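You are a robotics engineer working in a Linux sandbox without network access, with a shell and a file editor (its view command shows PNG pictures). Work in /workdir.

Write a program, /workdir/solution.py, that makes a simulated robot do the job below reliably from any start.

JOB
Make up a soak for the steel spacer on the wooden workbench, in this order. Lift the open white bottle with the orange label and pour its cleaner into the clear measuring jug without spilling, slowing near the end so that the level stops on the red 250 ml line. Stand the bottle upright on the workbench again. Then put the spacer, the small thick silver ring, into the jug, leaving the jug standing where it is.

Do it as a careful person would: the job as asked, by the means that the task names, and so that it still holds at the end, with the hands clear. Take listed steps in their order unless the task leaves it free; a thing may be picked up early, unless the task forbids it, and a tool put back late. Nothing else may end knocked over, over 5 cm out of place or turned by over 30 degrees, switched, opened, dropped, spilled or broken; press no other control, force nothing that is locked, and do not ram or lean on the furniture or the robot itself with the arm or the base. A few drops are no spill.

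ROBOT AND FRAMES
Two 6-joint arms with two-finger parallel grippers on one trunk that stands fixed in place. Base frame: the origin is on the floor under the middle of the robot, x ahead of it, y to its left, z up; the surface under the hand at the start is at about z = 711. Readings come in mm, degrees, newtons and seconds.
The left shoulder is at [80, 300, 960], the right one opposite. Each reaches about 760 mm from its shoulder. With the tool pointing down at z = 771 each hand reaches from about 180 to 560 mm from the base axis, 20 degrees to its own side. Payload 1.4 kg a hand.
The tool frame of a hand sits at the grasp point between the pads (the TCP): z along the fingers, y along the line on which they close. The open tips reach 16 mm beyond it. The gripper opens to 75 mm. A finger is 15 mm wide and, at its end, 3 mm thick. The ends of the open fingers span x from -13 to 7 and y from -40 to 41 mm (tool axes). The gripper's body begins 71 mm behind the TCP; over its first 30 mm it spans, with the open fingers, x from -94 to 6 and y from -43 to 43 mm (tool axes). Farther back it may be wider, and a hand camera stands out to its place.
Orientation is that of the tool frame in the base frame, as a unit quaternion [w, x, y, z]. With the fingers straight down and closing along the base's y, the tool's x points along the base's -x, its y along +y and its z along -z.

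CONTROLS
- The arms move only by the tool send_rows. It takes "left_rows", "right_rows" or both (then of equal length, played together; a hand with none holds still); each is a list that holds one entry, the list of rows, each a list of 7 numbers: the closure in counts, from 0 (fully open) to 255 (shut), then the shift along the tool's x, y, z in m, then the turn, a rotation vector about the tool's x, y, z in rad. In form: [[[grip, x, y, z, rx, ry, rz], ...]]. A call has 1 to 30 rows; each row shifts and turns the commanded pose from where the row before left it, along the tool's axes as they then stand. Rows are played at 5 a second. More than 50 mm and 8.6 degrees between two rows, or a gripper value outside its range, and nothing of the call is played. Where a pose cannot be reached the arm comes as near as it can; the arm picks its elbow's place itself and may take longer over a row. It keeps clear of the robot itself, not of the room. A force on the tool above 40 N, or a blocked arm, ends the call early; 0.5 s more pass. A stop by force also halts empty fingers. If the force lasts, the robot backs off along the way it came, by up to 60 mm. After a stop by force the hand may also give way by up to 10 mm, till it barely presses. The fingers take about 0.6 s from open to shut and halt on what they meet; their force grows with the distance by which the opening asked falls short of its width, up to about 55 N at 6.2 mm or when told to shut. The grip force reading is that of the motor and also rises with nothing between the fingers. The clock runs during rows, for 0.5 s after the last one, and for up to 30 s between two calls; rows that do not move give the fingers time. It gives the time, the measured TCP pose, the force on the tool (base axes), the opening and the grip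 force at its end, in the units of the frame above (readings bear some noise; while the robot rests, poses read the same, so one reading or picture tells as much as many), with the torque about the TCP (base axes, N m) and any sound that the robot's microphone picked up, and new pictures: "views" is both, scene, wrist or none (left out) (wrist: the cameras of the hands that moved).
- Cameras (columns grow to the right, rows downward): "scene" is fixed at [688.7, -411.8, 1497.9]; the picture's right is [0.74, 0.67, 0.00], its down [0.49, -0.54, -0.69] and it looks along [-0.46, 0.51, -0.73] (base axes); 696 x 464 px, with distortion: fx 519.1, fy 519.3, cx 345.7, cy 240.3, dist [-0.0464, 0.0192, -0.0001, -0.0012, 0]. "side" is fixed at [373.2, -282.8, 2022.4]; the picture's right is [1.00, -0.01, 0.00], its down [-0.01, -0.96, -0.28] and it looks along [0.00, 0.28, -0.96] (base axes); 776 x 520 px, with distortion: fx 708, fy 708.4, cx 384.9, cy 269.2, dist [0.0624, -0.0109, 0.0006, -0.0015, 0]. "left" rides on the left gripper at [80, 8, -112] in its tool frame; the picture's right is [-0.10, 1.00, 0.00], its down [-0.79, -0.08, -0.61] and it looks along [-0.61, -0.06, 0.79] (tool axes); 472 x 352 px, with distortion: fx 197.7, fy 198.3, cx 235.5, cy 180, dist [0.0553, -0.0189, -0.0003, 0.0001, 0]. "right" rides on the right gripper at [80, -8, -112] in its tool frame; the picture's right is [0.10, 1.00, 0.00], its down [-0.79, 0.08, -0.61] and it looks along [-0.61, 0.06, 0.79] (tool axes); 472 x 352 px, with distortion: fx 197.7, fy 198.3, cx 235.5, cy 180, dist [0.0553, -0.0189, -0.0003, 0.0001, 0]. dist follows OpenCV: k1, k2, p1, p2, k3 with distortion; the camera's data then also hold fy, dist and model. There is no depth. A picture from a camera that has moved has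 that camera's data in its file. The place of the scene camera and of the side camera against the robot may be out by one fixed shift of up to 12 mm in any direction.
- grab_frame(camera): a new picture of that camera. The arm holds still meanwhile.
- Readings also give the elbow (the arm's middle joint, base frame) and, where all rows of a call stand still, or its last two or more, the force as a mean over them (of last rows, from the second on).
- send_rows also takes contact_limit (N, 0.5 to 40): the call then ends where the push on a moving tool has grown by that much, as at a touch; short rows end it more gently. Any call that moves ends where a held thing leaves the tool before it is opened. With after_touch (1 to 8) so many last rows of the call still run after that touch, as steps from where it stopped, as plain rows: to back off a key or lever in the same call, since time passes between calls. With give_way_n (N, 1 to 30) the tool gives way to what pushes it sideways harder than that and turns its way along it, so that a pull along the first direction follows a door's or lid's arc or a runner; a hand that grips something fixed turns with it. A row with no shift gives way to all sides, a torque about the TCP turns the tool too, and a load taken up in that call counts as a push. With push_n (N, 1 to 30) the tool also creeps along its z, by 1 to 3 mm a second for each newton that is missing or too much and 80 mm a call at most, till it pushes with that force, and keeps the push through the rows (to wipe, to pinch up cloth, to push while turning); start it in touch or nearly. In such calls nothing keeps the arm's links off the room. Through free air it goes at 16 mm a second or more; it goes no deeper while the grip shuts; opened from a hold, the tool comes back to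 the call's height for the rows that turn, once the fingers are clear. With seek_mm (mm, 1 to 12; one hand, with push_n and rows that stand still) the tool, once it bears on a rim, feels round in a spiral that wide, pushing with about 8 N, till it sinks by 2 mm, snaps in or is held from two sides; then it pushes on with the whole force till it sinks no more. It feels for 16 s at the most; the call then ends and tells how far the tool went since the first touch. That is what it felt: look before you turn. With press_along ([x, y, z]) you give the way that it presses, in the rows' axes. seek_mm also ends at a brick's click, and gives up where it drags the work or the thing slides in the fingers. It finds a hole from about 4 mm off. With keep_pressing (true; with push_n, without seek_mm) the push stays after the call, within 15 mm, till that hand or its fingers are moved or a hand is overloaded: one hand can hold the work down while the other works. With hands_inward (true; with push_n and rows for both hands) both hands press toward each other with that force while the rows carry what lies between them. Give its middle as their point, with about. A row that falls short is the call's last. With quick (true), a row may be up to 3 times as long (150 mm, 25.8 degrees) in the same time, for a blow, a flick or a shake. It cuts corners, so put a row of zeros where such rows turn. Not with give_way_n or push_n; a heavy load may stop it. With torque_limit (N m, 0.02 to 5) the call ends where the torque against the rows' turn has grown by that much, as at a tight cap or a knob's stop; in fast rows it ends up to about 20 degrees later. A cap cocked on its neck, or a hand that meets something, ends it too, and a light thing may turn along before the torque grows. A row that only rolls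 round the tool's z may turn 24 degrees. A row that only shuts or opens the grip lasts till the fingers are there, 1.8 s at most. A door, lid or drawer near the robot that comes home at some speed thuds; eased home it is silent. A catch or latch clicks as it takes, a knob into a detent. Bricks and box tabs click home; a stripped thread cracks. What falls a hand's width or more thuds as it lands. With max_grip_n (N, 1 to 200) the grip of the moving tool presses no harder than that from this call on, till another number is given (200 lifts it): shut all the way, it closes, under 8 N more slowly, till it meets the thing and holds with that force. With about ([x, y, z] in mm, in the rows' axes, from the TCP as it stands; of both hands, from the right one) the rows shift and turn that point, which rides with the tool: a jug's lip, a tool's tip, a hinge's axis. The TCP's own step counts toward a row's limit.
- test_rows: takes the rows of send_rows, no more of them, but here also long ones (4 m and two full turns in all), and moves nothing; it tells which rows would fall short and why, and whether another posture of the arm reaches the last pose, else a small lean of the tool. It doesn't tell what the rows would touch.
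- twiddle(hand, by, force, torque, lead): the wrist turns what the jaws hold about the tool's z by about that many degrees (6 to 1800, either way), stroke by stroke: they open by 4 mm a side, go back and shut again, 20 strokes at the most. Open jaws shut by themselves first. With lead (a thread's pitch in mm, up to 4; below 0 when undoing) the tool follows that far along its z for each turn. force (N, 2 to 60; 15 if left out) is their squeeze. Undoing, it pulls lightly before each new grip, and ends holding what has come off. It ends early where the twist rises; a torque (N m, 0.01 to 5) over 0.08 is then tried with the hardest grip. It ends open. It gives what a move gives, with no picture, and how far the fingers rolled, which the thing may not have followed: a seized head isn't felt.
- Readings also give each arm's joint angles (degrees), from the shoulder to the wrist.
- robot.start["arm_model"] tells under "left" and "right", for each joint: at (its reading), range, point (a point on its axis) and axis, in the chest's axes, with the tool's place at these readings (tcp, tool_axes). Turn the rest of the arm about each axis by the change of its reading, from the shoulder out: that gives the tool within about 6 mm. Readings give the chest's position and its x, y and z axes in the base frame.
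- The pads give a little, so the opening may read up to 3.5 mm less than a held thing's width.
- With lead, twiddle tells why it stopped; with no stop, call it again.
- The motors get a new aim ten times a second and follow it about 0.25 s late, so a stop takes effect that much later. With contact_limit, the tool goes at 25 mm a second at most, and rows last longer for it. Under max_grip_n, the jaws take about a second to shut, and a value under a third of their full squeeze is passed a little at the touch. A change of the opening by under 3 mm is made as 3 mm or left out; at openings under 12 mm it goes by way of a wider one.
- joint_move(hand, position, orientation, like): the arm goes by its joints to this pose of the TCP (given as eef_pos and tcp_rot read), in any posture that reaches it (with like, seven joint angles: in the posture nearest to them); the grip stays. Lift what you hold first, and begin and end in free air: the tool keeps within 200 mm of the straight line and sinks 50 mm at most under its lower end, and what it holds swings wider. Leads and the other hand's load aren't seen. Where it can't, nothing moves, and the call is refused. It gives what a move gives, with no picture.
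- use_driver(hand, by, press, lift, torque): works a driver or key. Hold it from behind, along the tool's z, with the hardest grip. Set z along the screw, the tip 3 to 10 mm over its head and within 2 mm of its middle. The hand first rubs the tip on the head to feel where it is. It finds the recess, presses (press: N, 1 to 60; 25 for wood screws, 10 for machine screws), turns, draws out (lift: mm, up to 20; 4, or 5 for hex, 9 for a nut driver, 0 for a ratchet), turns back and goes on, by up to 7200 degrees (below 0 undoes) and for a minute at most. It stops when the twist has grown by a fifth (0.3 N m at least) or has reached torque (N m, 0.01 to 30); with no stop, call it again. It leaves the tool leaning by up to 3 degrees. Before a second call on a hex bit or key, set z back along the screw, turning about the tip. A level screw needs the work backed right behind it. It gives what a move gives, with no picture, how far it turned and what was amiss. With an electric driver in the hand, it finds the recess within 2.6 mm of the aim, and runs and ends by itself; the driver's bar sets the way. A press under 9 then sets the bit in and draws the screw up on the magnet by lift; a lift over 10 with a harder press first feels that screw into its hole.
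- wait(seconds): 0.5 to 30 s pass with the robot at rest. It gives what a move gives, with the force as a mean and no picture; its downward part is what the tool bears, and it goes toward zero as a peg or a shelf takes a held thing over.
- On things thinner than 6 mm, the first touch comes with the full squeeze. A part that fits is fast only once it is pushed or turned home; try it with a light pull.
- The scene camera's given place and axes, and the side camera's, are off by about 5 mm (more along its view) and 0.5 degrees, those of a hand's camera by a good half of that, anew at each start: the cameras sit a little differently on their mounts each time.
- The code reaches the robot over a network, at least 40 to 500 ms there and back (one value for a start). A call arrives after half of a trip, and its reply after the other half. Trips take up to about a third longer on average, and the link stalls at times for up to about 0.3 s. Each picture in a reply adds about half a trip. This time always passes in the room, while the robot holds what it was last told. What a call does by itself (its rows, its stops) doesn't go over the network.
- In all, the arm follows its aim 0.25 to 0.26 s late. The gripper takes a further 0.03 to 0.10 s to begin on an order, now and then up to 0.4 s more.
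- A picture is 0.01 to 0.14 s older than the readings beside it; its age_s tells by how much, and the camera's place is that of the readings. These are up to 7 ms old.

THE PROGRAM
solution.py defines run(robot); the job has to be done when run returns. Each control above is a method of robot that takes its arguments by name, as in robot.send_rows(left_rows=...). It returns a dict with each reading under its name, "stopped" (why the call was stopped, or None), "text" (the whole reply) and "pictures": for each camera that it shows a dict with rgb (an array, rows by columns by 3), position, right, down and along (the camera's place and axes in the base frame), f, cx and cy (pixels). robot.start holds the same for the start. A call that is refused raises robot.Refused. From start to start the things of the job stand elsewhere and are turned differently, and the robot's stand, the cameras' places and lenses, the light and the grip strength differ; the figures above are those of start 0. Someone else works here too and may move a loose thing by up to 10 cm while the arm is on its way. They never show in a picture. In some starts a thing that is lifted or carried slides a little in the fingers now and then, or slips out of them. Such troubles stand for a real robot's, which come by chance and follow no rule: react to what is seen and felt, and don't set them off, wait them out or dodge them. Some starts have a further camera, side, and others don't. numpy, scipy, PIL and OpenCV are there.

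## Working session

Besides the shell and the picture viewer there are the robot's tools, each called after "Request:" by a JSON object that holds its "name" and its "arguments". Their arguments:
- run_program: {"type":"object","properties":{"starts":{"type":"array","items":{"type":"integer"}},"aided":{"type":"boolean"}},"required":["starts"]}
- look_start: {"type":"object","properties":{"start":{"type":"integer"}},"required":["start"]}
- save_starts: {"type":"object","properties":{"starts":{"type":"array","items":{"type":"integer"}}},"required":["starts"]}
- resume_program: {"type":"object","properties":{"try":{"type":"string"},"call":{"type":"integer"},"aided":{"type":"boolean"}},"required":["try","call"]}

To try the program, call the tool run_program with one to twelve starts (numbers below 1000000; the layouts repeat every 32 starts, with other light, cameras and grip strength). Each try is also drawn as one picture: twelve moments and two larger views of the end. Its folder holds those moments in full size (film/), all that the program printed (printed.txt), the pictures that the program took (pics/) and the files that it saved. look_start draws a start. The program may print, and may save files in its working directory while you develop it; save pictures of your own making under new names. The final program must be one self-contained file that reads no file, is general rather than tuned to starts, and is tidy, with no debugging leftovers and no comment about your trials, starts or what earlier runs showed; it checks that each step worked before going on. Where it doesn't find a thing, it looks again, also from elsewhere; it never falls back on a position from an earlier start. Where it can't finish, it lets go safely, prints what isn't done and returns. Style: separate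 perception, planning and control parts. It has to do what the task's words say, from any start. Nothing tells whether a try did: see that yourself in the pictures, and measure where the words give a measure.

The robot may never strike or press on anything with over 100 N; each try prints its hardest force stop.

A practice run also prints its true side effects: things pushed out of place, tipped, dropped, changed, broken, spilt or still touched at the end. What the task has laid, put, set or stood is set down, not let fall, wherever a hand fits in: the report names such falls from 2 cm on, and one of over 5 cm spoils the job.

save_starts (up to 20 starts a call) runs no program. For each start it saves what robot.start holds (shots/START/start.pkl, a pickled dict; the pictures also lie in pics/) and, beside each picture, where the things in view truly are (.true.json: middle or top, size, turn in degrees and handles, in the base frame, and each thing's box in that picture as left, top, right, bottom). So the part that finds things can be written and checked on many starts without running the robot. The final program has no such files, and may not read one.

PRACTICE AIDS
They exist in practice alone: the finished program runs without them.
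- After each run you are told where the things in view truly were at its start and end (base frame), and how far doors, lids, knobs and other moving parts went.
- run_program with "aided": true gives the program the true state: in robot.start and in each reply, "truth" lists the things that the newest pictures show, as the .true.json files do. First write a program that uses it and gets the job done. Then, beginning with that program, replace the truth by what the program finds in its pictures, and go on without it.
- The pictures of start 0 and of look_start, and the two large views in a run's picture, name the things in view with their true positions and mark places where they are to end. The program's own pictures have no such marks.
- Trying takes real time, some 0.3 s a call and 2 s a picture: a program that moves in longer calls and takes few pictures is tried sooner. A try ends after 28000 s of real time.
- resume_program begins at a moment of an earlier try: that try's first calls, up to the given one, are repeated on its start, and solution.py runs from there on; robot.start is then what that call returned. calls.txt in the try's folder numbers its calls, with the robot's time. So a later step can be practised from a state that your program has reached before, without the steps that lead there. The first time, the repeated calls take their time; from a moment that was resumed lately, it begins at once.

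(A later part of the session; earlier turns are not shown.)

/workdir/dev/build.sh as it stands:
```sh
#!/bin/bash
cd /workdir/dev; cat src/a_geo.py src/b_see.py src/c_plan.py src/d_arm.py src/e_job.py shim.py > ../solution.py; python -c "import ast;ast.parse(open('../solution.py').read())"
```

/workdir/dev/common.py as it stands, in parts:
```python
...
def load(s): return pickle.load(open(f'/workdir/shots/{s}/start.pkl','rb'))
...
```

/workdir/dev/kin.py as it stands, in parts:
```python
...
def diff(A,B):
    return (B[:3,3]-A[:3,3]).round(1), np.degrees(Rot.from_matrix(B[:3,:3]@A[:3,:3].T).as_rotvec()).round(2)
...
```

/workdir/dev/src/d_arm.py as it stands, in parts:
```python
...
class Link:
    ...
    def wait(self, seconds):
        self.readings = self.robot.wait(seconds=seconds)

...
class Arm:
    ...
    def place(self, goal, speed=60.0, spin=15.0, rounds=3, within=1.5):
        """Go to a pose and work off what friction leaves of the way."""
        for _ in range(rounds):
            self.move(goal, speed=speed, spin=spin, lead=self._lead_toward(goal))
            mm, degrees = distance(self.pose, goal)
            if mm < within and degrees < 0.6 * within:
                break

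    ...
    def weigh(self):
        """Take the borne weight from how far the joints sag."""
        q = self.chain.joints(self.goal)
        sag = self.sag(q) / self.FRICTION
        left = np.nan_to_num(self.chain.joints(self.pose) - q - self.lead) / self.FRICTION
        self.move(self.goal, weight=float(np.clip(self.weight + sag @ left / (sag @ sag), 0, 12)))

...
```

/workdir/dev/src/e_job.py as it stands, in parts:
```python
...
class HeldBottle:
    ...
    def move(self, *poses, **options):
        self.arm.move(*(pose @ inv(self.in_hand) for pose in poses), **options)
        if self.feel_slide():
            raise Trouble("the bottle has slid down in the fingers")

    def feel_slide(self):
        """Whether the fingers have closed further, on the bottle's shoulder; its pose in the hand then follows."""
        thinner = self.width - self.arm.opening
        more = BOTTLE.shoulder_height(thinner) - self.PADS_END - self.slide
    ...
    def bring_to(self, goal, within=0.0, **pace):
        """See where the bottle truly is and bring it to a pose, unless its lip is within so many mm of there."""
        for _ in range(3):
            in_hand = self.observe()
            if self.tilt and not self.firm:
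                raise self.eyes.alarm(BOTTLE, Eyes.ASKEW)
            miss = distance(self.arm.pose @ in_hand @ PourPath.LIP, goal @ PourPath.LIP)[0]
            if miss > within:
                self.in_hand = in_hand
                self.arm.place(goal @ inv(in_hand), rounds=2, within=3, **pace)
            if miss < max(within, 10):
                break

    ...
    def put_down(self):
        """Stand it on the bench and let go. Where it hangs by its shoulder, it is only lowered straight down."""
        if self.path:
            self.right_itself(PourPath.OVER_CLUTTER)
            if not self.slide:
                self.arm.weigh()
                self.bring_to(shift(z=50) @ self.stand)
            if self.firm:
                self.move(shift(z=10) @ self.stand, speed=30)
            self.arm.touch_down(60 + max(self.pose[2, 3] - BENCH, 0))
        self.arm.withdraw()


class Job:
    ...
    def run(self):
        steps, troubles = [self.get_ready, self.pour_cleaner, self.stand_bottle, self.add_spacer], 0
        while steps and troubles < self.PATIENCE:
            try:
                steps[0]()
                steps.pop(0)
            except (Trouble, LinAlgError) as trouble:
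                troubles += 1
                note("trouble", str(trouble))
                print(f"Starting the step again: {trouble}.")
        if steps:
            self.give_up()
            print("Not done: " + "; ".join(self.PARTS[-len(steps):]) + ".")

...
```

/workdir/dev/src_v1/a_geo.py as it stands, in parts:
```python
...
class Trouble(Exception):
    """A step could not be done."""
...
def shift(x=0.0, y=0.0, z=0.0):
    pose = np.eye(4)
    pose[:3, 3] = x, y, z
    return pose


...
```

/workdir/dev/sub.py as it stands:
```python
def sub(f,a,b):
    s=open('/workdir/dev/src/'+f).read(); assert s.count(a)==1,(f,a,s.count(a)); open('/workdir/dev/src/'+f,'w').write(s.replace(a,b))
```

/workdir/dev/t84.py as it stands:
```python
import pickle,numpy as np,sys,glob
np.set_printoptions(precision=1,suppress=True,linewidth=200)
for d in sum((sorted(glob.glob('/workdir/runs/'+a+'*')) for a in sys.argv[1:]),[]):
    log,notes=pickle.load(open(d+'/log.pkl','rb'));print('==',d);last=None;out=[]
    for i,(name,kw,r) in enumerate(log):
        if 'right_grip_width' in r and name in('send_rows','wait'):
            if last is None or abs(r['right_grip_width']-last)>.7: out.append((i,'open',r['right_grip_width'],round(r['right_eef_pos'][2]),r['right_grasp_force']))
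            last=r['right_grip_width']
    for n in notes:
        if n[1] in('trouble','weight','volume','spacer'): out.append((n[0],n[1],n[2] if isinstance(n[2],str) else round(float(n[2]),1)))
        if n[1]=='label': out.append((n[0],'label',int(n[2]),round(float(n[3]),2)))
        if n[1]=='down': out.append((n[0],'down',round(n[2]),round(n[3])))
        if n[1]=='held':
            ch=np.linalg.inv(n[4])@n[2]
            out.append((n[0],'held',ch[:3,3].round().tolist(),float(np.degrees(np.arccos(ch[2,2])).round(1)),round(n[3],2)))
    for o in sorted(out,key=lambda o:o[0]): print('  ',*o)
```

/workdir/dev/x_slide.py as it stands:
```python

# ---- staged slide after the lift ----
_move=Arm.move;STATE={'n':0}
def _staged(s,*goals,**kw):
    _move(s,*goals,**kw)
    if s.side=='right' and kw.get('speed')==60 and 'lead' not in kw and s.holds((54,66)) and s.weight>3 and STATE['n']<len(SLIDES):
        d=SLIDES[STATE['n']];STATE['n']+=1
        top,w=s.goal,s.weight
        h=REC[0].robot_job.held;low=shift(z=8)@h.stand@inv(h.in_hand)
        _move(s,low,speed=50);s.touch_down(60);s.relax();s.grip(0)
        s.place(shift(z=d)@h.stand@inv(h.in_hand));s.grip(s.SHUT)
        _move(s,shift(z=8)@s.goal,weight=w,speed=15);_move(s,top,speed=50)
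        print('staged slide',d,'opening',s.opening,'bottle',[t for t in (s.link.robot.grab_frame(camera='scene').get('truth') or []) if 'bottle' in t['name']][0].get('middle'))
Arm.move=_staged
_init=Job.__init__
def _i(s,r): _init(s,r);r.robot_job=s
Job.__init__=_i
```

```bash
cd /workdir/dev; sed -i "s/if n\[1\]=='down'/if n[1]=='label': out.append((n[0],'label',int(n[2]),round(float(n[3]),2)))\n        if n[1]=='down'/" t84.py; python t84.py 042_start107 | cut -c1-100 | grep -v " open 7[45]" | awk '/ down [0-9]/{n++; if(n==1)f=$3; last=$0; next} {if(n){print last, "(" n " steps from " f ")"; n=0} print}'
```

```text
== /workdir/runs/042_start107
   18 open 36.4 947 22.0
   19 open 34.2 948 21.5
   21 open 50.2 949 0.0
   48 open 59.4 845 57.6
   74 down 863 863 (4 steps from 864)
   80 open 52.2 904 58.0
   83 trouble the bottle has slid down in the fingers
   88 down 906 906 (5 steps from 918)
   90 open 67.3 905 0.1
   119 open 59.5 843 57.7
   143 down 843 843 (3 steps from 856)
   147 open 59.4 882 57.5
   149 open 40.4 932 57.8
   150 trouble a move ended early (stopped in row 4 (right hand): the held thing left the tool; the 
   151 open 39.4 932 52.9
   154 down 932 932 (4 steps from 932)
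   156 open 55.2 915 0.9
   189 open 59.4 845 57.9
   210 open 51.8 922 56.6
   210 trouble the bottle has slid down in the fingers
   216 down 902 901 (6 steps from 922)
   218 open 67.6 901 0.0
   248 open 59.4 846 57.5
   268 open 50.4 922 56.0
   268 trouble the bottle has slid down in the fingers
   273 down 906 905 (5 steps from 922)
   275 open 66.5 904 0.0
   308 open 59.5 846 57.4
   333 down 846 846 (3 steps from 859)
   339 open 59.8 864 57.7
   343 label 981 0.52
   343 trouble the bottle does not seem to sit in the hand as it was taken
   345 label 981 0.52
   347 held [3.0, -5.0, -17.0] 1.5 0.6
   359 down 865 864 (10 steps from 913)
   392 open 59.5 844 57.7
   413 open 61.0 932 0.1
   414 label 974 1.0
   414 trouble the bottle does not seem to sit in the hand as it was taken
   415 open 32.4 937 57.8
   416 label 974 1.0
   418 held [-29.0, 8.0, -5.0] 4.5 0.35
   421 label 974 1.0
   423 held [-56.0, 3.0, -8.0] 12.5 0.45
   426 label 974 1.0
   428 held [-74.0, 2.0, 8.0] 21.7 0.43
   431 down 938 937 (1 steps from 938)
   432 open 32.9 936 57.9
   432 down 937 936 (1 steps from 937)
   433 open 31.2 946 57.5
   434 trouble a move ended early (stopped in row 2 (right hand): the force on the tool passed its l
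   438 down 944 944 (4 steps from 946)
   440 open 47.2 932 0.7
   472 open 59.4 845 57.6
   494 label 1075 0.81
   494 trouble the bottle does not seem to sit in the hand as it was taken
   496 label 1075 0.81
   498 held [-20.0, 5.0, 0.0] 3.6 0.4
   500 label 1075 0.8
   502 held [-24.0, 9.0, -8.0] 6.3 0.52
   504 label 1075 0.8
   506 held [-24.0, 10.0, -9.0] 6.5 0.53
   514 down 874 873 (7 steps from 904)
   547 open 59.5 845 57.5
   569 label 1004 0.0
   570 weight 5.1
   573 label 1004 0.0
   575 held [-3.0, -3.0, 3.0] 2.4 0.61
   594 held [0.0, -5.0, 5.0] 2.0 0.6
   619 held [2.0, -8.0, 7.0] 2.4 0.59
   665 volume 246.3
   669 label 1004 0.0
   671 held [0.0, -3.0, 2.0] 1.1 0.48
   673 label 1004 0.0
   675 held [0.0, -3.0, 2.0] 1.0 0.54
   680 down 845 844 (3 steps from 855)
   711 spacer 33.1
```

```bash
cd /workdir/dev; python t84.py 042_start110 042_start101 | cut -c1-100 | grep -v " open " | awk '/ down [0-9]/{n++; if(n==1)f=$3; last=$0; next} {if(n){print last, "(" n " steps from " f ")"; n=0} print}' | grep -v held
```

```text
== /workdir/runs/042_start110
   79 down 841 840 (3 steps from 852)
   86 trouble the bottle has slid down in the fingers
   163 down 838 838 (20 steps from 981)
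   173 label 579 0.98
   173 trouble the bottle does not seem to sit in the hand as it was taken
   175 label 579 0.98
   180 label 579 0.96
   248 down 842 842 (8 steps from 891)
   257 label 497 0.63
   257 trouble the bottle does not seem to sit in the hand as it was taken
   259 label 497 0.63
   264 label 497 0.63
   269 label 497 0.62
   283 down 861 861 (11 steps from 913)
   338 label 543 0.0
   339 weight 4.7
   342 label 543 0.0
   347 label 543 0.0
   444 volume 243.2
   448 label 543 0.0
   453 label 543 0.0
   460 down 837 837 (3 steps from 849)
   488 spacer 33.0
== /workdir/runs/042_start101
   78 down 842 841 (4 steps from 857)
   86 trouble the bottle has slid down in the fingers
   148 down 842 842 (9 steps from 914)
   157 label 631 0.98
   157 trouble the bottle does not seem to sit in the hand as it was taken
   159 label 631 0.98
   164 label 631 0.97
   169 label 631 0.99
   239 down 841 842 (12 steps from 916)
   249 label 663 0.83
   249 trouble the bottle does not seem to sit in the hand as it was taken
   251 label 663 0.82
   256 label 663 0.84
   261 label 663 0.83
   272 down 862 861 (7 steps from 892)
   326 label 635 0.0
   327 weight 3.8
   330 label 635 0.0
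   335 label 635 0.0
   427 volume 251.2
   431 label 635 0.0
   436 label 635 0.0
   443 down 845 844 (3 steps from 858)
   472 spacer 32.4
```

```bash
cd /workdir/dev; python - <<'E'
from sub import sub
sub('e_job.py','''        self.arm.move(*(pose @ inv(self.in_hand) for pose in poses), **options)
        if self.feel_slide():
            raise Trouble("the bottle has slid down in the fingers")
''','''        self.arm.move(*(pose @ inv(self.in_hand) for pose in poses), **options)
        self.expect_no_slide()

    def expect_no_slide(self):
        if self.feel_slide():
            raise Trouble("the bottle has slid down in the fingers")
''')
sub('e_job.py','''                self.arm.place(goal @ inv(in_hand), rounds=2, within=3, **pace)
''','''                self.arm.place(goal @ inv(in_hand), rounds=2, within=3, **pace)
                self.expect_no_slide()
''')
sub('e_job.py','''                print(f"Starting the step again: {trouble}.")
''','''                print(f"Starting the step again: {trouble}.")
                self.link.wait(0.5)
''')
sub('e_job.py','''            if not self.slide:
                self.arm.weigh()
                self.bring_to(shift(z=50) @ self.stand)
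''','''            if not self.slide:
                self.arm.weigh()
                self.expect_no_slide()
                self.bring_to(shift(z=50) @ self.stand)
''')
E
sed -n '/^class HeldBottle/,/^class Job/p' src/e_job.py
```

```text
class HeldBottle:
    """The bottle in a hand, steered by its pose as the fixed cameras see it.

    Its pose in the tool frame also takes up the errors of the arm's readings, which change with posture and load.
    """
    WIDTHS, PADS_END = (54.0, 66.0), BODY_GRIP[2, 3] - 12

    def __init__(self, arm, eyes, stand):
        self.arm, self.eyes, self.stand, self.width = arm, eyes, stand, arm.opening
        self.in_hand = self.as_taken = inv(arm.pose) @ stand
        self.first, self.label = eyes.picture(arm.side), apply(arm.pose @ inv(BODY_GRIP), BOTTLE.label_tops())
        self.path, self.tilt, self.slide, self.firm = None, 0.0, 0.0, True
        arm.weight_at = apply(self.in_hand, np.array([0, 0, 75.0]))

    @property
    def pose(self):
        return self.arm.pose @ self.in_hand

    def move(self, *poses, **options):
        self.arm.move(*(pose @ inv(self.in_hand) for pose in poses), **options)
        self.expect_no_slide()

    def expect_no_slide(self):
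        if self.feel_slide():
            raise Trouble("the bottle has slid down in the fingers")

    def feel_slide(self):
        """Whether the fingers have closed further, on the bottle's shoulder; its pose in the hand then follows."""
        thinner = self.width - self.arm.opening
        more = BOTTLE.shoulder_height(thinner) - self.PADS_END - self.slide
        if thinner < 1.5 or more < 15:
            return False
        self.in_hand = self.as_taken = self.as_taken @ shift(z=-more)
        self.slide, self.firm = self.slide + more, False
        return True

    def see_slide(self):
        """Where the hand's own camera misses the labels' tops, the hold is no longer firm."""
        trusted = self.tilt <= PourPath.AIM_TILT and self.eyes.alarms[BOTTLE.NAME][Eyes.ASKEW] < 5
        if trusted and label_lost(self.first, self.eyes.picture(self.arm.side), self.label) > 0.5:
            self.firm = False

    def observe(self):
        """The bottle's pose in the tool frame. Where it has swung, slid or is not seen, the hold is no longer firm."""
        self.see_slide()
        alarms = self.eyes.alarms[BOTTLE.NAME][Eyes.ASKEW]
        seen = locate_in_hand(self.eyes.overview(), self.arm.pose, self.as_taken)
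        if seen is None:
            self.firm = self.firm and alarms > 0
            return self.in_hand
        change = inv(self.as_taken) @ seen
        if tilt_of(change) > 14 + 3 * alarms or change[2, 3] < -24 - 6 * alarms:
            self.in_hand, self.firm = seen, False
        return seen

    def bring_to(self, goal, within=0.0, **pace):
        """See where the bottle truly is and bring it to a pose, unless its lip is within so many mm of there."""
        for _ in range(3):
            in_hand = self.observe()
            if self.tilt and not self.firm:
                raise self.eyes.alarm(BOTTLE, Eyes.ASKEW)
            miss = distance(self.arm.pose @ in_hand @ PourPath.LIP, goal @ PourPath.LIP)[0]
            if miss > within:
                self.in_hand = in_hand
                self.arm.place(goal @ inv(in_hand), rounds=2, within=3, **pace)
                self.expect_no_slide()
            if miss < max(within, 10):
                break

    def aim(self, **options):
        """Bring the lip to its place over the jug."""
        self.bring_to(self.path.at(self.tilt), **options)

    def lift(self, path):
        standing, self.path = self.path is None, path
        if standing:
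            self.move(shift(z=12) @ self.stand, weight=6.0, speed=15)
        self.stand = path.stand
        self.move(path.at(0), speed=60)
        self.see_slide()
        if not self.firm:
            raise self.eyes.alarm(BOTTLE, Eyes.ASKEW)
        self.arm.weigh()

    def tip(self, tilt, lowest=PourPath.OVER_CLUTTER, **options):
        try:
            self.move(*self.path.between(self.tilt, tilt, lowest), **options)
            self.tilt = tilt
        except Trouble:
            self.tilt = tilt_of(self.pose)
            raise

    def right_itself(self, lowest):
        """Go back along the path until the bottle hangs upright over its stand."""
        self.feel_slide()
        if self.tilt > PourPath.AIM_TILT:
            self.tip(max(self.tilt - 14, PourPath.AIM_TILT), lowest, spin=25)
        if self.tilt:
            self.tip(0.0, lowest, speed=70, spin=15)
        if self.firm:
            self.in_hand = self.as_taken

    def put_down(self):
        """Stand it on the bench and let go. Where it hangs by its shoulder, it is only lowered straight down."""
        if self.path:
            self.right_itself(PourPath.OVER_CLUTTER)
            if not self.slide:
                self.arm.weigh()
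                self.expect_no_slide()
                self.bring_to(shift(z=50) @ self.stand)
            if self.firm:
                self.move(shift(z=10) @ self.stand, speed=30)
            self.arm.touch_down(60 + max(self.pose[2, 3] - BENCH, 0))
        self.arm.withdraw()


class Job:
```

```bash
cd /workdir/dev; bash build.sh; cat x_slide.py >> ../solution.py; echo "SLIDES=(20,20,20)" >> ../solution.py
```

```text
(no output)
```

Request:
{"name": "run_program", "arguments": {"starts": [107,114,30], "aided": true}}

```text
start 107: the program ran to its end; ended at 669 s after 478 calls; force stops 0; side effects: none; picture: runs/043_start107/film.png
truly, at the start (base frame, mm): bath cleaner bottle middle [380.0, -233.0, 835.0], turned 38.0 degrees; measuring jug middle [411.0, -41.0, 783.0], turned 106.0 degrees; wooden workbench top [660.0, -87.0, 711.0], turned -90.0 degrees; thick steel spacer middle [390.0, 139.0, 720.0], turned -16.0 degrees; lid middle [500.0, -380.0, 723.0], turned -90.0 degrees; red bar bush middle [610.0, -260.0, 733.0], turned -90.0 degrees; red bar bush middle [620.0, -350.0, 733.0], turned -90.0 degrees; short end link nut middle [665.0, -110.0, 759.0], turned 90.0 degrees; grease tub lid middle [730.0, -430.0, 760.0], turned -90.0 degrees; grease tub middle [730.0, -430.0, 736.0], turned -90.0 degrees; long end link middle [600.0, -56.0, 742.0], turned -90.0 degrees; two-core probe lead middle [668.0, 343.0, 714.0]; red test probe middle [600.0, 503.0, 722.0], turned 90.0 degrees; short end link middle [665.0, -34.0, 742.0], turned 90.0 degrees; parts bath run key middle [789.0, -178.0, 741.0], slid to -0.0 (shut 0.0, open 2.0); long end link nut middle [600.0, 45.0, 759.0], turned -90.0 degrees
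truly, at the end (base frame, mm): bath cleaner bottle middle [392.0, -231.0, 835.0], turned 45.0 degrees; measuring jug middle [411.0, -41.0, 783.0], turned 106.0 degrees; wooden workbench top [660.0, -87.0, 711.0], turned -90.0 degrees; thick steel spacer middle [411.0, -51.0, 724.0], turned -66.0 degrees; lid middle [500.0, -380.0, 723.0], turned -90.0 degrees; vice jaw middle [310.0, -670.0, 781.0], slid to 0.0 (shut 0.0, open 80.0); vice screw bar middle [235.0, -670.0, 757.0], turned to 0.0 degrees (shut 0.0, open 200.0); red bar bush middle [620.0, -350.0, 733.0], turned -90.0 degrees; red test probe middle [600.0, 503.0, 722.0], turned 90.0 degrees; red bar bush middle [610.0, -260.0, 733.0], turned -90.0 degrees
truly, parts that move: parts bath run key slides from 0 (shut) to 2 (open) mm: -0 at the start, -0 to -0 on the way, -0 at the end; vice jaw slides from 0 (shut) to 80 (open) mm: 0 at the start, 0 to 0 on the way, 0 at the end; test supply power key slides from 0 (shut) to 2 (open) mm: -0 at the start, -0 to -0 on the way, -0 at the end; parts scale tare button slides from 0 (shut) to 2 (open) mm: -0 at the start, -0 to -0 on the way, -0 at the end; vice screw bar turns from 0 (shut) to 200 (open) degrees: 0 at the start, 0 to 0 on the way, 0 at the end
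staged slide 20 opening 59.5 bottle None
Starting the step again: the bottle does not seem to sit in the hand as it was taken.
staged slide 20 opening 59.5 bottle None
Starting the step again: the bottle does not seem to sit in the hand as it was taken.
staged slide 20 opening 59.4 bottle None
Starting the step again: the bottle does not seem to sit in the hand as it was taken.
The jug holds 262 ml.

start 114: the program ran to its end; ended at 569 s after 501 calls; force stops 0; side effects: none; picture: runs/043_start114/film.png
truly, at the start (base frame, mm): bath cleaner bottle middle [488.0, -232.0, 835.0], turned -33.0 degrees; measuring jug middle [527.0, 47.0, 783.0], turned 78.0 degrees; wooden workbench top [710.0, -87.0, 711.0], turned -90.0 degrees; thick steel spacer middle [589.0, 306.0, 720.0], turned -141.0 degrees; lid middle [550.0, -380.0, 723.0], turned -90.0 degrees; red test probe middle [650.0, 503.0, 722.0], turned 90.0 degrees; two-core probe lead middle [718.0, 343.0, 714.0]; long end link nut middle [650.0, 45.0, 759.0], turned -90.0 degrees; vice jaw middle [360.0, -670.0, 781.0], slid to 0.0 (shut 0.0, open 80.0); red bar bush middle [660.0, -260.0, 733.0], turned -90.0 degrees; vice screw bar middle [285.0, -670.0, 757.0], turned to 0.0 degrees (shut 0.0, open 200.0); red bar bush middle [670.0, -350.0, 733.0], turned -90.0 degrees
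truly, at the end (base frame, mm): bath cleaner bottle middle [500.0, -233.0, 835.0], turned 35.0 degrees; measuring jug middle [527.0, 47.0, 783.0], turned 78.0 degrees; wooden workbench top [710.0, -87.0, 711.0], turned -90.0 degrees; thick steel spacer middle [526.0, 32.0, 724.0], turned -166.0 degrees; vice jaw middle [360.0, -670.0, 781.0], slid to 0.0 (shut 0.0, open 80.0); vice screw bar middle [285.0, -670.0, 757.0], turned to 0.0 degrees (shut 0.0, open 200.0); lid middle [550.0, -380.0, 723.0], turned -90.0 degrees
truly, parts that move: vice jaw slides from 0 (shut) to 80 (open) mm: 0 at the start, 0 to 0 on the way, 0 at the end; vice screw bar turns from 0 (shut) to 200 (open) degrees: 0 at the start, 0 to 0 on the way, 0 at the end; parts bath run key slides from 0 (shut) to 2 (open) mm: -0 at the start, -0 to -0 on the way, -0 at the end; parts scale tare button slides from 0 (shut) to 2 (open) mm: -0 at the start, -0 to -0 on the way, -0 at the end; test supply power key slides from 0 (shut) to 2 (open) mm: -0 at the start, -0 to -0 on the way, -0 at the end
staged slide 20 opening 59.2 bottle None
Starting the step again: the bottle does not seem to sit in the hand as it was taken.
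staged slide 20 opening 59.2 bottle None
Starting the step again: the bottle does not seem to sit in the hand as it was taken.
staged slide 20 opening 59.4 bottle None
Starting the step again: the bottle does not seem to sit in the hand as it was taken.
The jug holds 247 ml.

start 30: the program ran to its end; ended at 536 s after 485 calls; force stops 0; side effects: none; picture: runs/043_start30/film.png
truly, at the start (base frame, mm): bath cleaner bottle middle [400.0, -147.0, 835.0], turned -148.0 degrees; measuring jug middle [495.0, 42.0, 783.0], turned 97.0 degrees; wooden workbench top [710.0, -87.0, 711.0], turned -90.0 degrees; thick steel spacer middle [530.0, 188.0, 720.0], turned 83.0 degrees; lid middle [550.0, -380.0, 723.0], turned -90.0 degrees; red bar bush middle [660.0, -260.0, 733.0], turned -90.0 degrees; red bar bush middle [670.0, -350.0, 733.0], turned -90.0 degrees; red test probe middle [650.0, 503.0, 722.0], turned 90.0 degrees; two-core probe lead middle [718.0, 343.0, 714.0]; long end link nut middle [650.0, 45.0, 759.0], turned -90.0 degrees; vice jaw middle [360.0, -670.0, 781.0], slid to 0.0 (shut 0.0, open 80.0); short end link nut middle [715.0, -110.0, 759.0], turned 90.0 degrees; long end link middle [650.0, -56.0, 742.0], turned -90.0 degrees; vice screw bar middle [285.0, -670.0, 757.0], turned to 0.0 degrees (shut 0.0, open 200.0); grease tub lid middle [780.0, -430.0, 760.0], turned -90.0 degrees; steel parts dish middle [640.0, -620.0, 732.0], turned -90.0 degrees
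truly, at the end (base frame, mm): bath cleaner bottle middle [407.0, -141.0, 835.0], turned -114.0 degrees; measuring jug middle [495.0, 42.0, 783.0], turned 97.0 degrees; wooden workbench top [710.0, -87.0, 711.0], turned -90.0 degrees; thick steel spacer middle [471.0, 41.0, 724.0], turned 144.0 degrees; vice jaw middle [360.0, -670.0, 781.0], slid to 0.0 (shut 0.0, open 80.0); vice screw bar middle [285.0, -670.0, 757.0], turned to 0.0 degrees (shut 0.0, open 200.0); lid middle [550.0, -380.0, 723.0], turned -90.0 degrees
truly, parts that move: vice jaw slides from 0 (shut) to 80 (open) mm: 0 at the start, 0 to 0 on the way, 0 at the end; vice screw bar turns from 0 (shut) to 200 (open) degrees: 0 at the start, 0 to 0 on the way, 0 at the end; parts bath run key slides from 0 (shut) to 2 (open) mm: -0 at the start, -0 to -0 on the way, -0 at the end; parts scale tare button slides from 0 (shut) to 2 (open) mm: -0 at the start, -0 to -0 on the way, -0 at the end; test supply power key slides from 0 (shut) to 2 (open) mm: -0 at the start, -0 to -0 on the way, -0 at the end
staged slide 20 opening 59.2 bottle None
Starting the step again: the bottle does not seem to sit in the hand as it was taken.
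staged slide 20 opening 59.2 bottle None
Starting the step again: the bottle does not seem to sit in the hand as it was taken.
staged slide 20 opening 58.8 bottle None
Starting the step again: the bottle does not seem to sit in the hand as it was taken.
The jug holds 256 ml.
```

```bash
cd /workdir/dev; cat t79.py; python - <<'E'
import pickle,numpy as np
for r in('043_start107','043_start30','042_start110'):
    log,notes=pickle.load(open(f'/workdir/runs/{r}/log.pkl','rb'));print(r)
    P=[n for n in notes if n[1] in('pour','volume')]
    for n in P[-15:]:
        print('  ',' '.join('%.1f'%x for x in (n[2],n[3],n[4],n[7],n[8])) if n[1]=='pour' else ('calm',round(n[2],1)))
E
python t42.py 042,043
```

```text
from data import *
for run in sys.argv[1].split(','):
    d,log,notes=runlog(run);print(run)
    for n in notes:
        if n[1]=='pour' and n[7]>1: print(n[0],'t %.1f cmd %.1f tilt %.1f vol %.1f flow %.1f'%(n[2],n[3],n[4],n[7],n[8]))
        if n[1]=='volume': print(n)
043_start107
   538.1 87.7 86.7 5.4 1.7
   539.8 88.5 87.6 21.2 6.4
   541.6 89.1 88.8 34.8 8.4
   543.5 89.9 89.5 59.4 10.3
   545.1 90.7 89.9 79.3 12.7
   546.7 91.5 90.9 101.3 13.1
   548.4 92.2 91.4 130.1 15.4
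   550.1 92.9 92.0 154.3 15.6
   551.8 93.5 92.3 178.2 14.2
   553.5 93.9 92.5 195.7 12.2
   555.1 94.1 92.5 208.2 9.1
   556.8 94.4 93.7 215.9 6.1
   558.4 94.8 94.4 236.4 8.5
   560.1 93.9 93.8 255.0 11.9
   ('calm', np.float64(261.8))
043_start30
   433.0 89.4 89.3 110.4 18.3
   434.1 89.7 90.0 123.1 13.1
   435.2 90.2 90.4 139.8 13.3
   436.4 90.7 90.6 157.1 14.8
   437.5 91.2 91.5 168.8 12.7
   438.6 91.6 91.8 186.7 13.5
   439.8 91.8 91.8 200.5 13.8
   440.9 91.8 91.8 213.1 11.5
   442.1 91.8 91.8 224.3 10.3
   443.2 91.8 91.8 232.7 8.5
   444.4 91.8 91.8 237.1 5.5
   445.5 91.8 91.8 232.8 0.1
   446.6 92.4 92.5 237.3 0.1
   447.8 92.9 93.2 249.5 7.3
   ('calm', np.float64(256.4))
042_start110
   477.6 90.8 90.0 67.4 11.3
   478.7 91.4 90.6 90.6 17.8
   479.8 91.7 90.8 112.1 20.3
   480.9 91.9 90.8 125.8 16.0
   482.1 92.3 91.4 142.0 13.0
   483.2 92.9 91.7 158.1 14.0
   484.4 93.4 92.4 172.3 13.1
   485.5 93.8 92.3 188.9 13.3
   486.7 94.0 92.3 201.2 12.5
   487.8 94.1 92.3 211.1 9.7
   489.0 94.2 93.1 219.2 7.8
   490.1 94.3 93.0 228.4 7.5
   491.3 94.3 93.0 238.5 8.4
   492.4 94.3 93.0 243.3 6.5
   ('calm', np.float64(243.2))
042_start101 gauge 251 red 36.1 water 37.0 -> 257 ml score 11 col 43
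```

```bash
cd /workdir/dev; cat > t89.py <<'E'
import pickle,numpy as np,glob,os
np.set_printoptions(precision=1,suppress=True,linewidth=200)
R=[]
for d in sorted(glob.glob('/workdir/runs/0*')):
    if int(d.split('/')[-1][:3])<23 or not os.path.exists(d+'/log.pkl'): continue
    log,notes=pickle.load(open(d+'/log.pkl','rb'))
    P=[n for n in notes if n[1] in('pour','volume')];k=[i for i,n in enumerate(P) if n[1]=='volume']
    if not k or k[0]<6 or P[k[0]][2]<225: continue
    calm=P[k[0]][2];A=np.array([[n[2],n[7],n[8],n[4]] for n in P[:k[0]]]);per=np.diff(A[-3:,0]).mean()
    t,v,f,_=A[-1];after=calm-v
    # timed stop: first reading from which the line is due within one period
    alt=calm
    for i in range(len(A)-3,len(A)):
        ti,vi,fi,_=A[i]
        if fi>1 and vi+fi*(.5+per)>=250:
            w=max((250-vi)/fi-.5,0)
            alt=np.interp(ti+w,np.r_[A[:,0],t+per],np.r_[A[:,1],v+f*per])+after;break
    R.append((per,f,v,after,calm,alt,len(k),P[k[-1]][2]))
R=np.array(R);print(len(R))
print('first calm: mean %.1f sd %.1f min %.0f max %.0f'%(R[:,4].mean(),R[:,4].std(),R[:,4].min(),R[:,4].max()))
print('timed     : mean %.1f sd %.1f min %.0f max %.0f'%(R[:,5].mean(),R[:,5].std(),R[:,5].min(),R[:,5].max()))
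print('final     : mean %.1f sd %.1f min %.0f max %.0f'%(R[:,7].mean(),R[:,7].std(),R[:,7].min(),R[:,7].max()),'top-ups',(R[:,6]>1).sum())
print('after = a*flow+b',np.polyfit(R[:,1],R[:,3],1).round(2).tolist(),'resid sd',np.std(R[:,3]-np.polyval(np.polyfit(R[:,1],R[:,3],1),R[:,1])).round(1))
print('end flow',np.percentile(R[:,1],[10,50,90,100]),'period',np.percentile(R[:,0],[0,50,90,100]))
print(R[np.argsort(R[:,4])][[0,1,2,3,4,-6,-5,-4,-3,-2,-1]])
E
python t89.py
```

```text
46
first calm: mean 249.6 sd 4.9 min 242 max 262
timed     : mean 248.4 sd 5.3 min 238 max 260
final     : mean 250.0 sd 4.6 min 243 max 262 top-ups 2
after = a*flow+b [0.65, -1.75] resid sd 2.5
end flow [ 3.8  6.7  8.  13. ] period [1.  1.3 1.8 2. ]
[[  1.4   8.1 240.7   1.1 241.8 247.1   2.  252. ]
 [  1.4   8.9 240.4   2.1 242.4 241.    2.  247.1]
 [  1.1   6.5 243.3  -0.2 243.2 242.2   1.  243.2]
 [  1.1   6.9 243.2   0.5 243.8 243.    1.  243.8]
 [  1.1   6.4 244.4  -0.1 244.3 246.7   1.  244.3]
 [  1.2   7.3 249.5   6.9 256.4 256.4   1.  256.4]
 [  1.7   6.3 250.8   5.7 256.6 256.6   1.  256.6]
 [  1.6   5.  252.9   4.1 257.  254.3   1.  257. ]
 [  1.1   6.4 253.2   4.5 257.7 257.7   1.  257.7]
 [  1.1   7.5 255.1   6.2 261.3 259.8   1.  261.3]
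 [  1.7  11.9 255.    6.8 261.8 255.2   1.  261.8]]
```

```bash
cd /workdir/dev; export OMP_NUM_THREADS=1; python final.py | cut -c1-300; cp ../solution.py final_v2.py; rm -rf src_v2; cp -r src src_v2; grep -n "note(\|pickle\|open(\|truth" ../solution.py; grep -n "print(" ../solution.py
```

```text
local unused patches {'eye'}
local unused patches {'eye'}
local unused patches {'eye'}
local unused edges {'eye', 'detail'}
local unused seen_at {'picture'}
1813 lines; longest [(120, 1755), (120, 1112), (120, 1052), (120, 874), (120, 602), (120, 500), (120, 348), (120, 65), (119, 1517), (119, 532), (118, 1592), (118, 847), (118, 813), (118, 800), (118, 773), (118, 307), (118, 262), (118, 104), (117, 779), (117, 723), (117, 538), (116, 1426), (116, 1388
1611:                print(f"Starting the step again: {trouble}.")
1615:            print("Not done: " + "; ".join(self.PARTS[-len(steps):]) + ".")
1622:                print(f"While letting go: {trouble}.")
1715:        print(f"The jug holds {volume:.0f} ml.")
1717:            print("Not done: the level did not stop on the line.")
```

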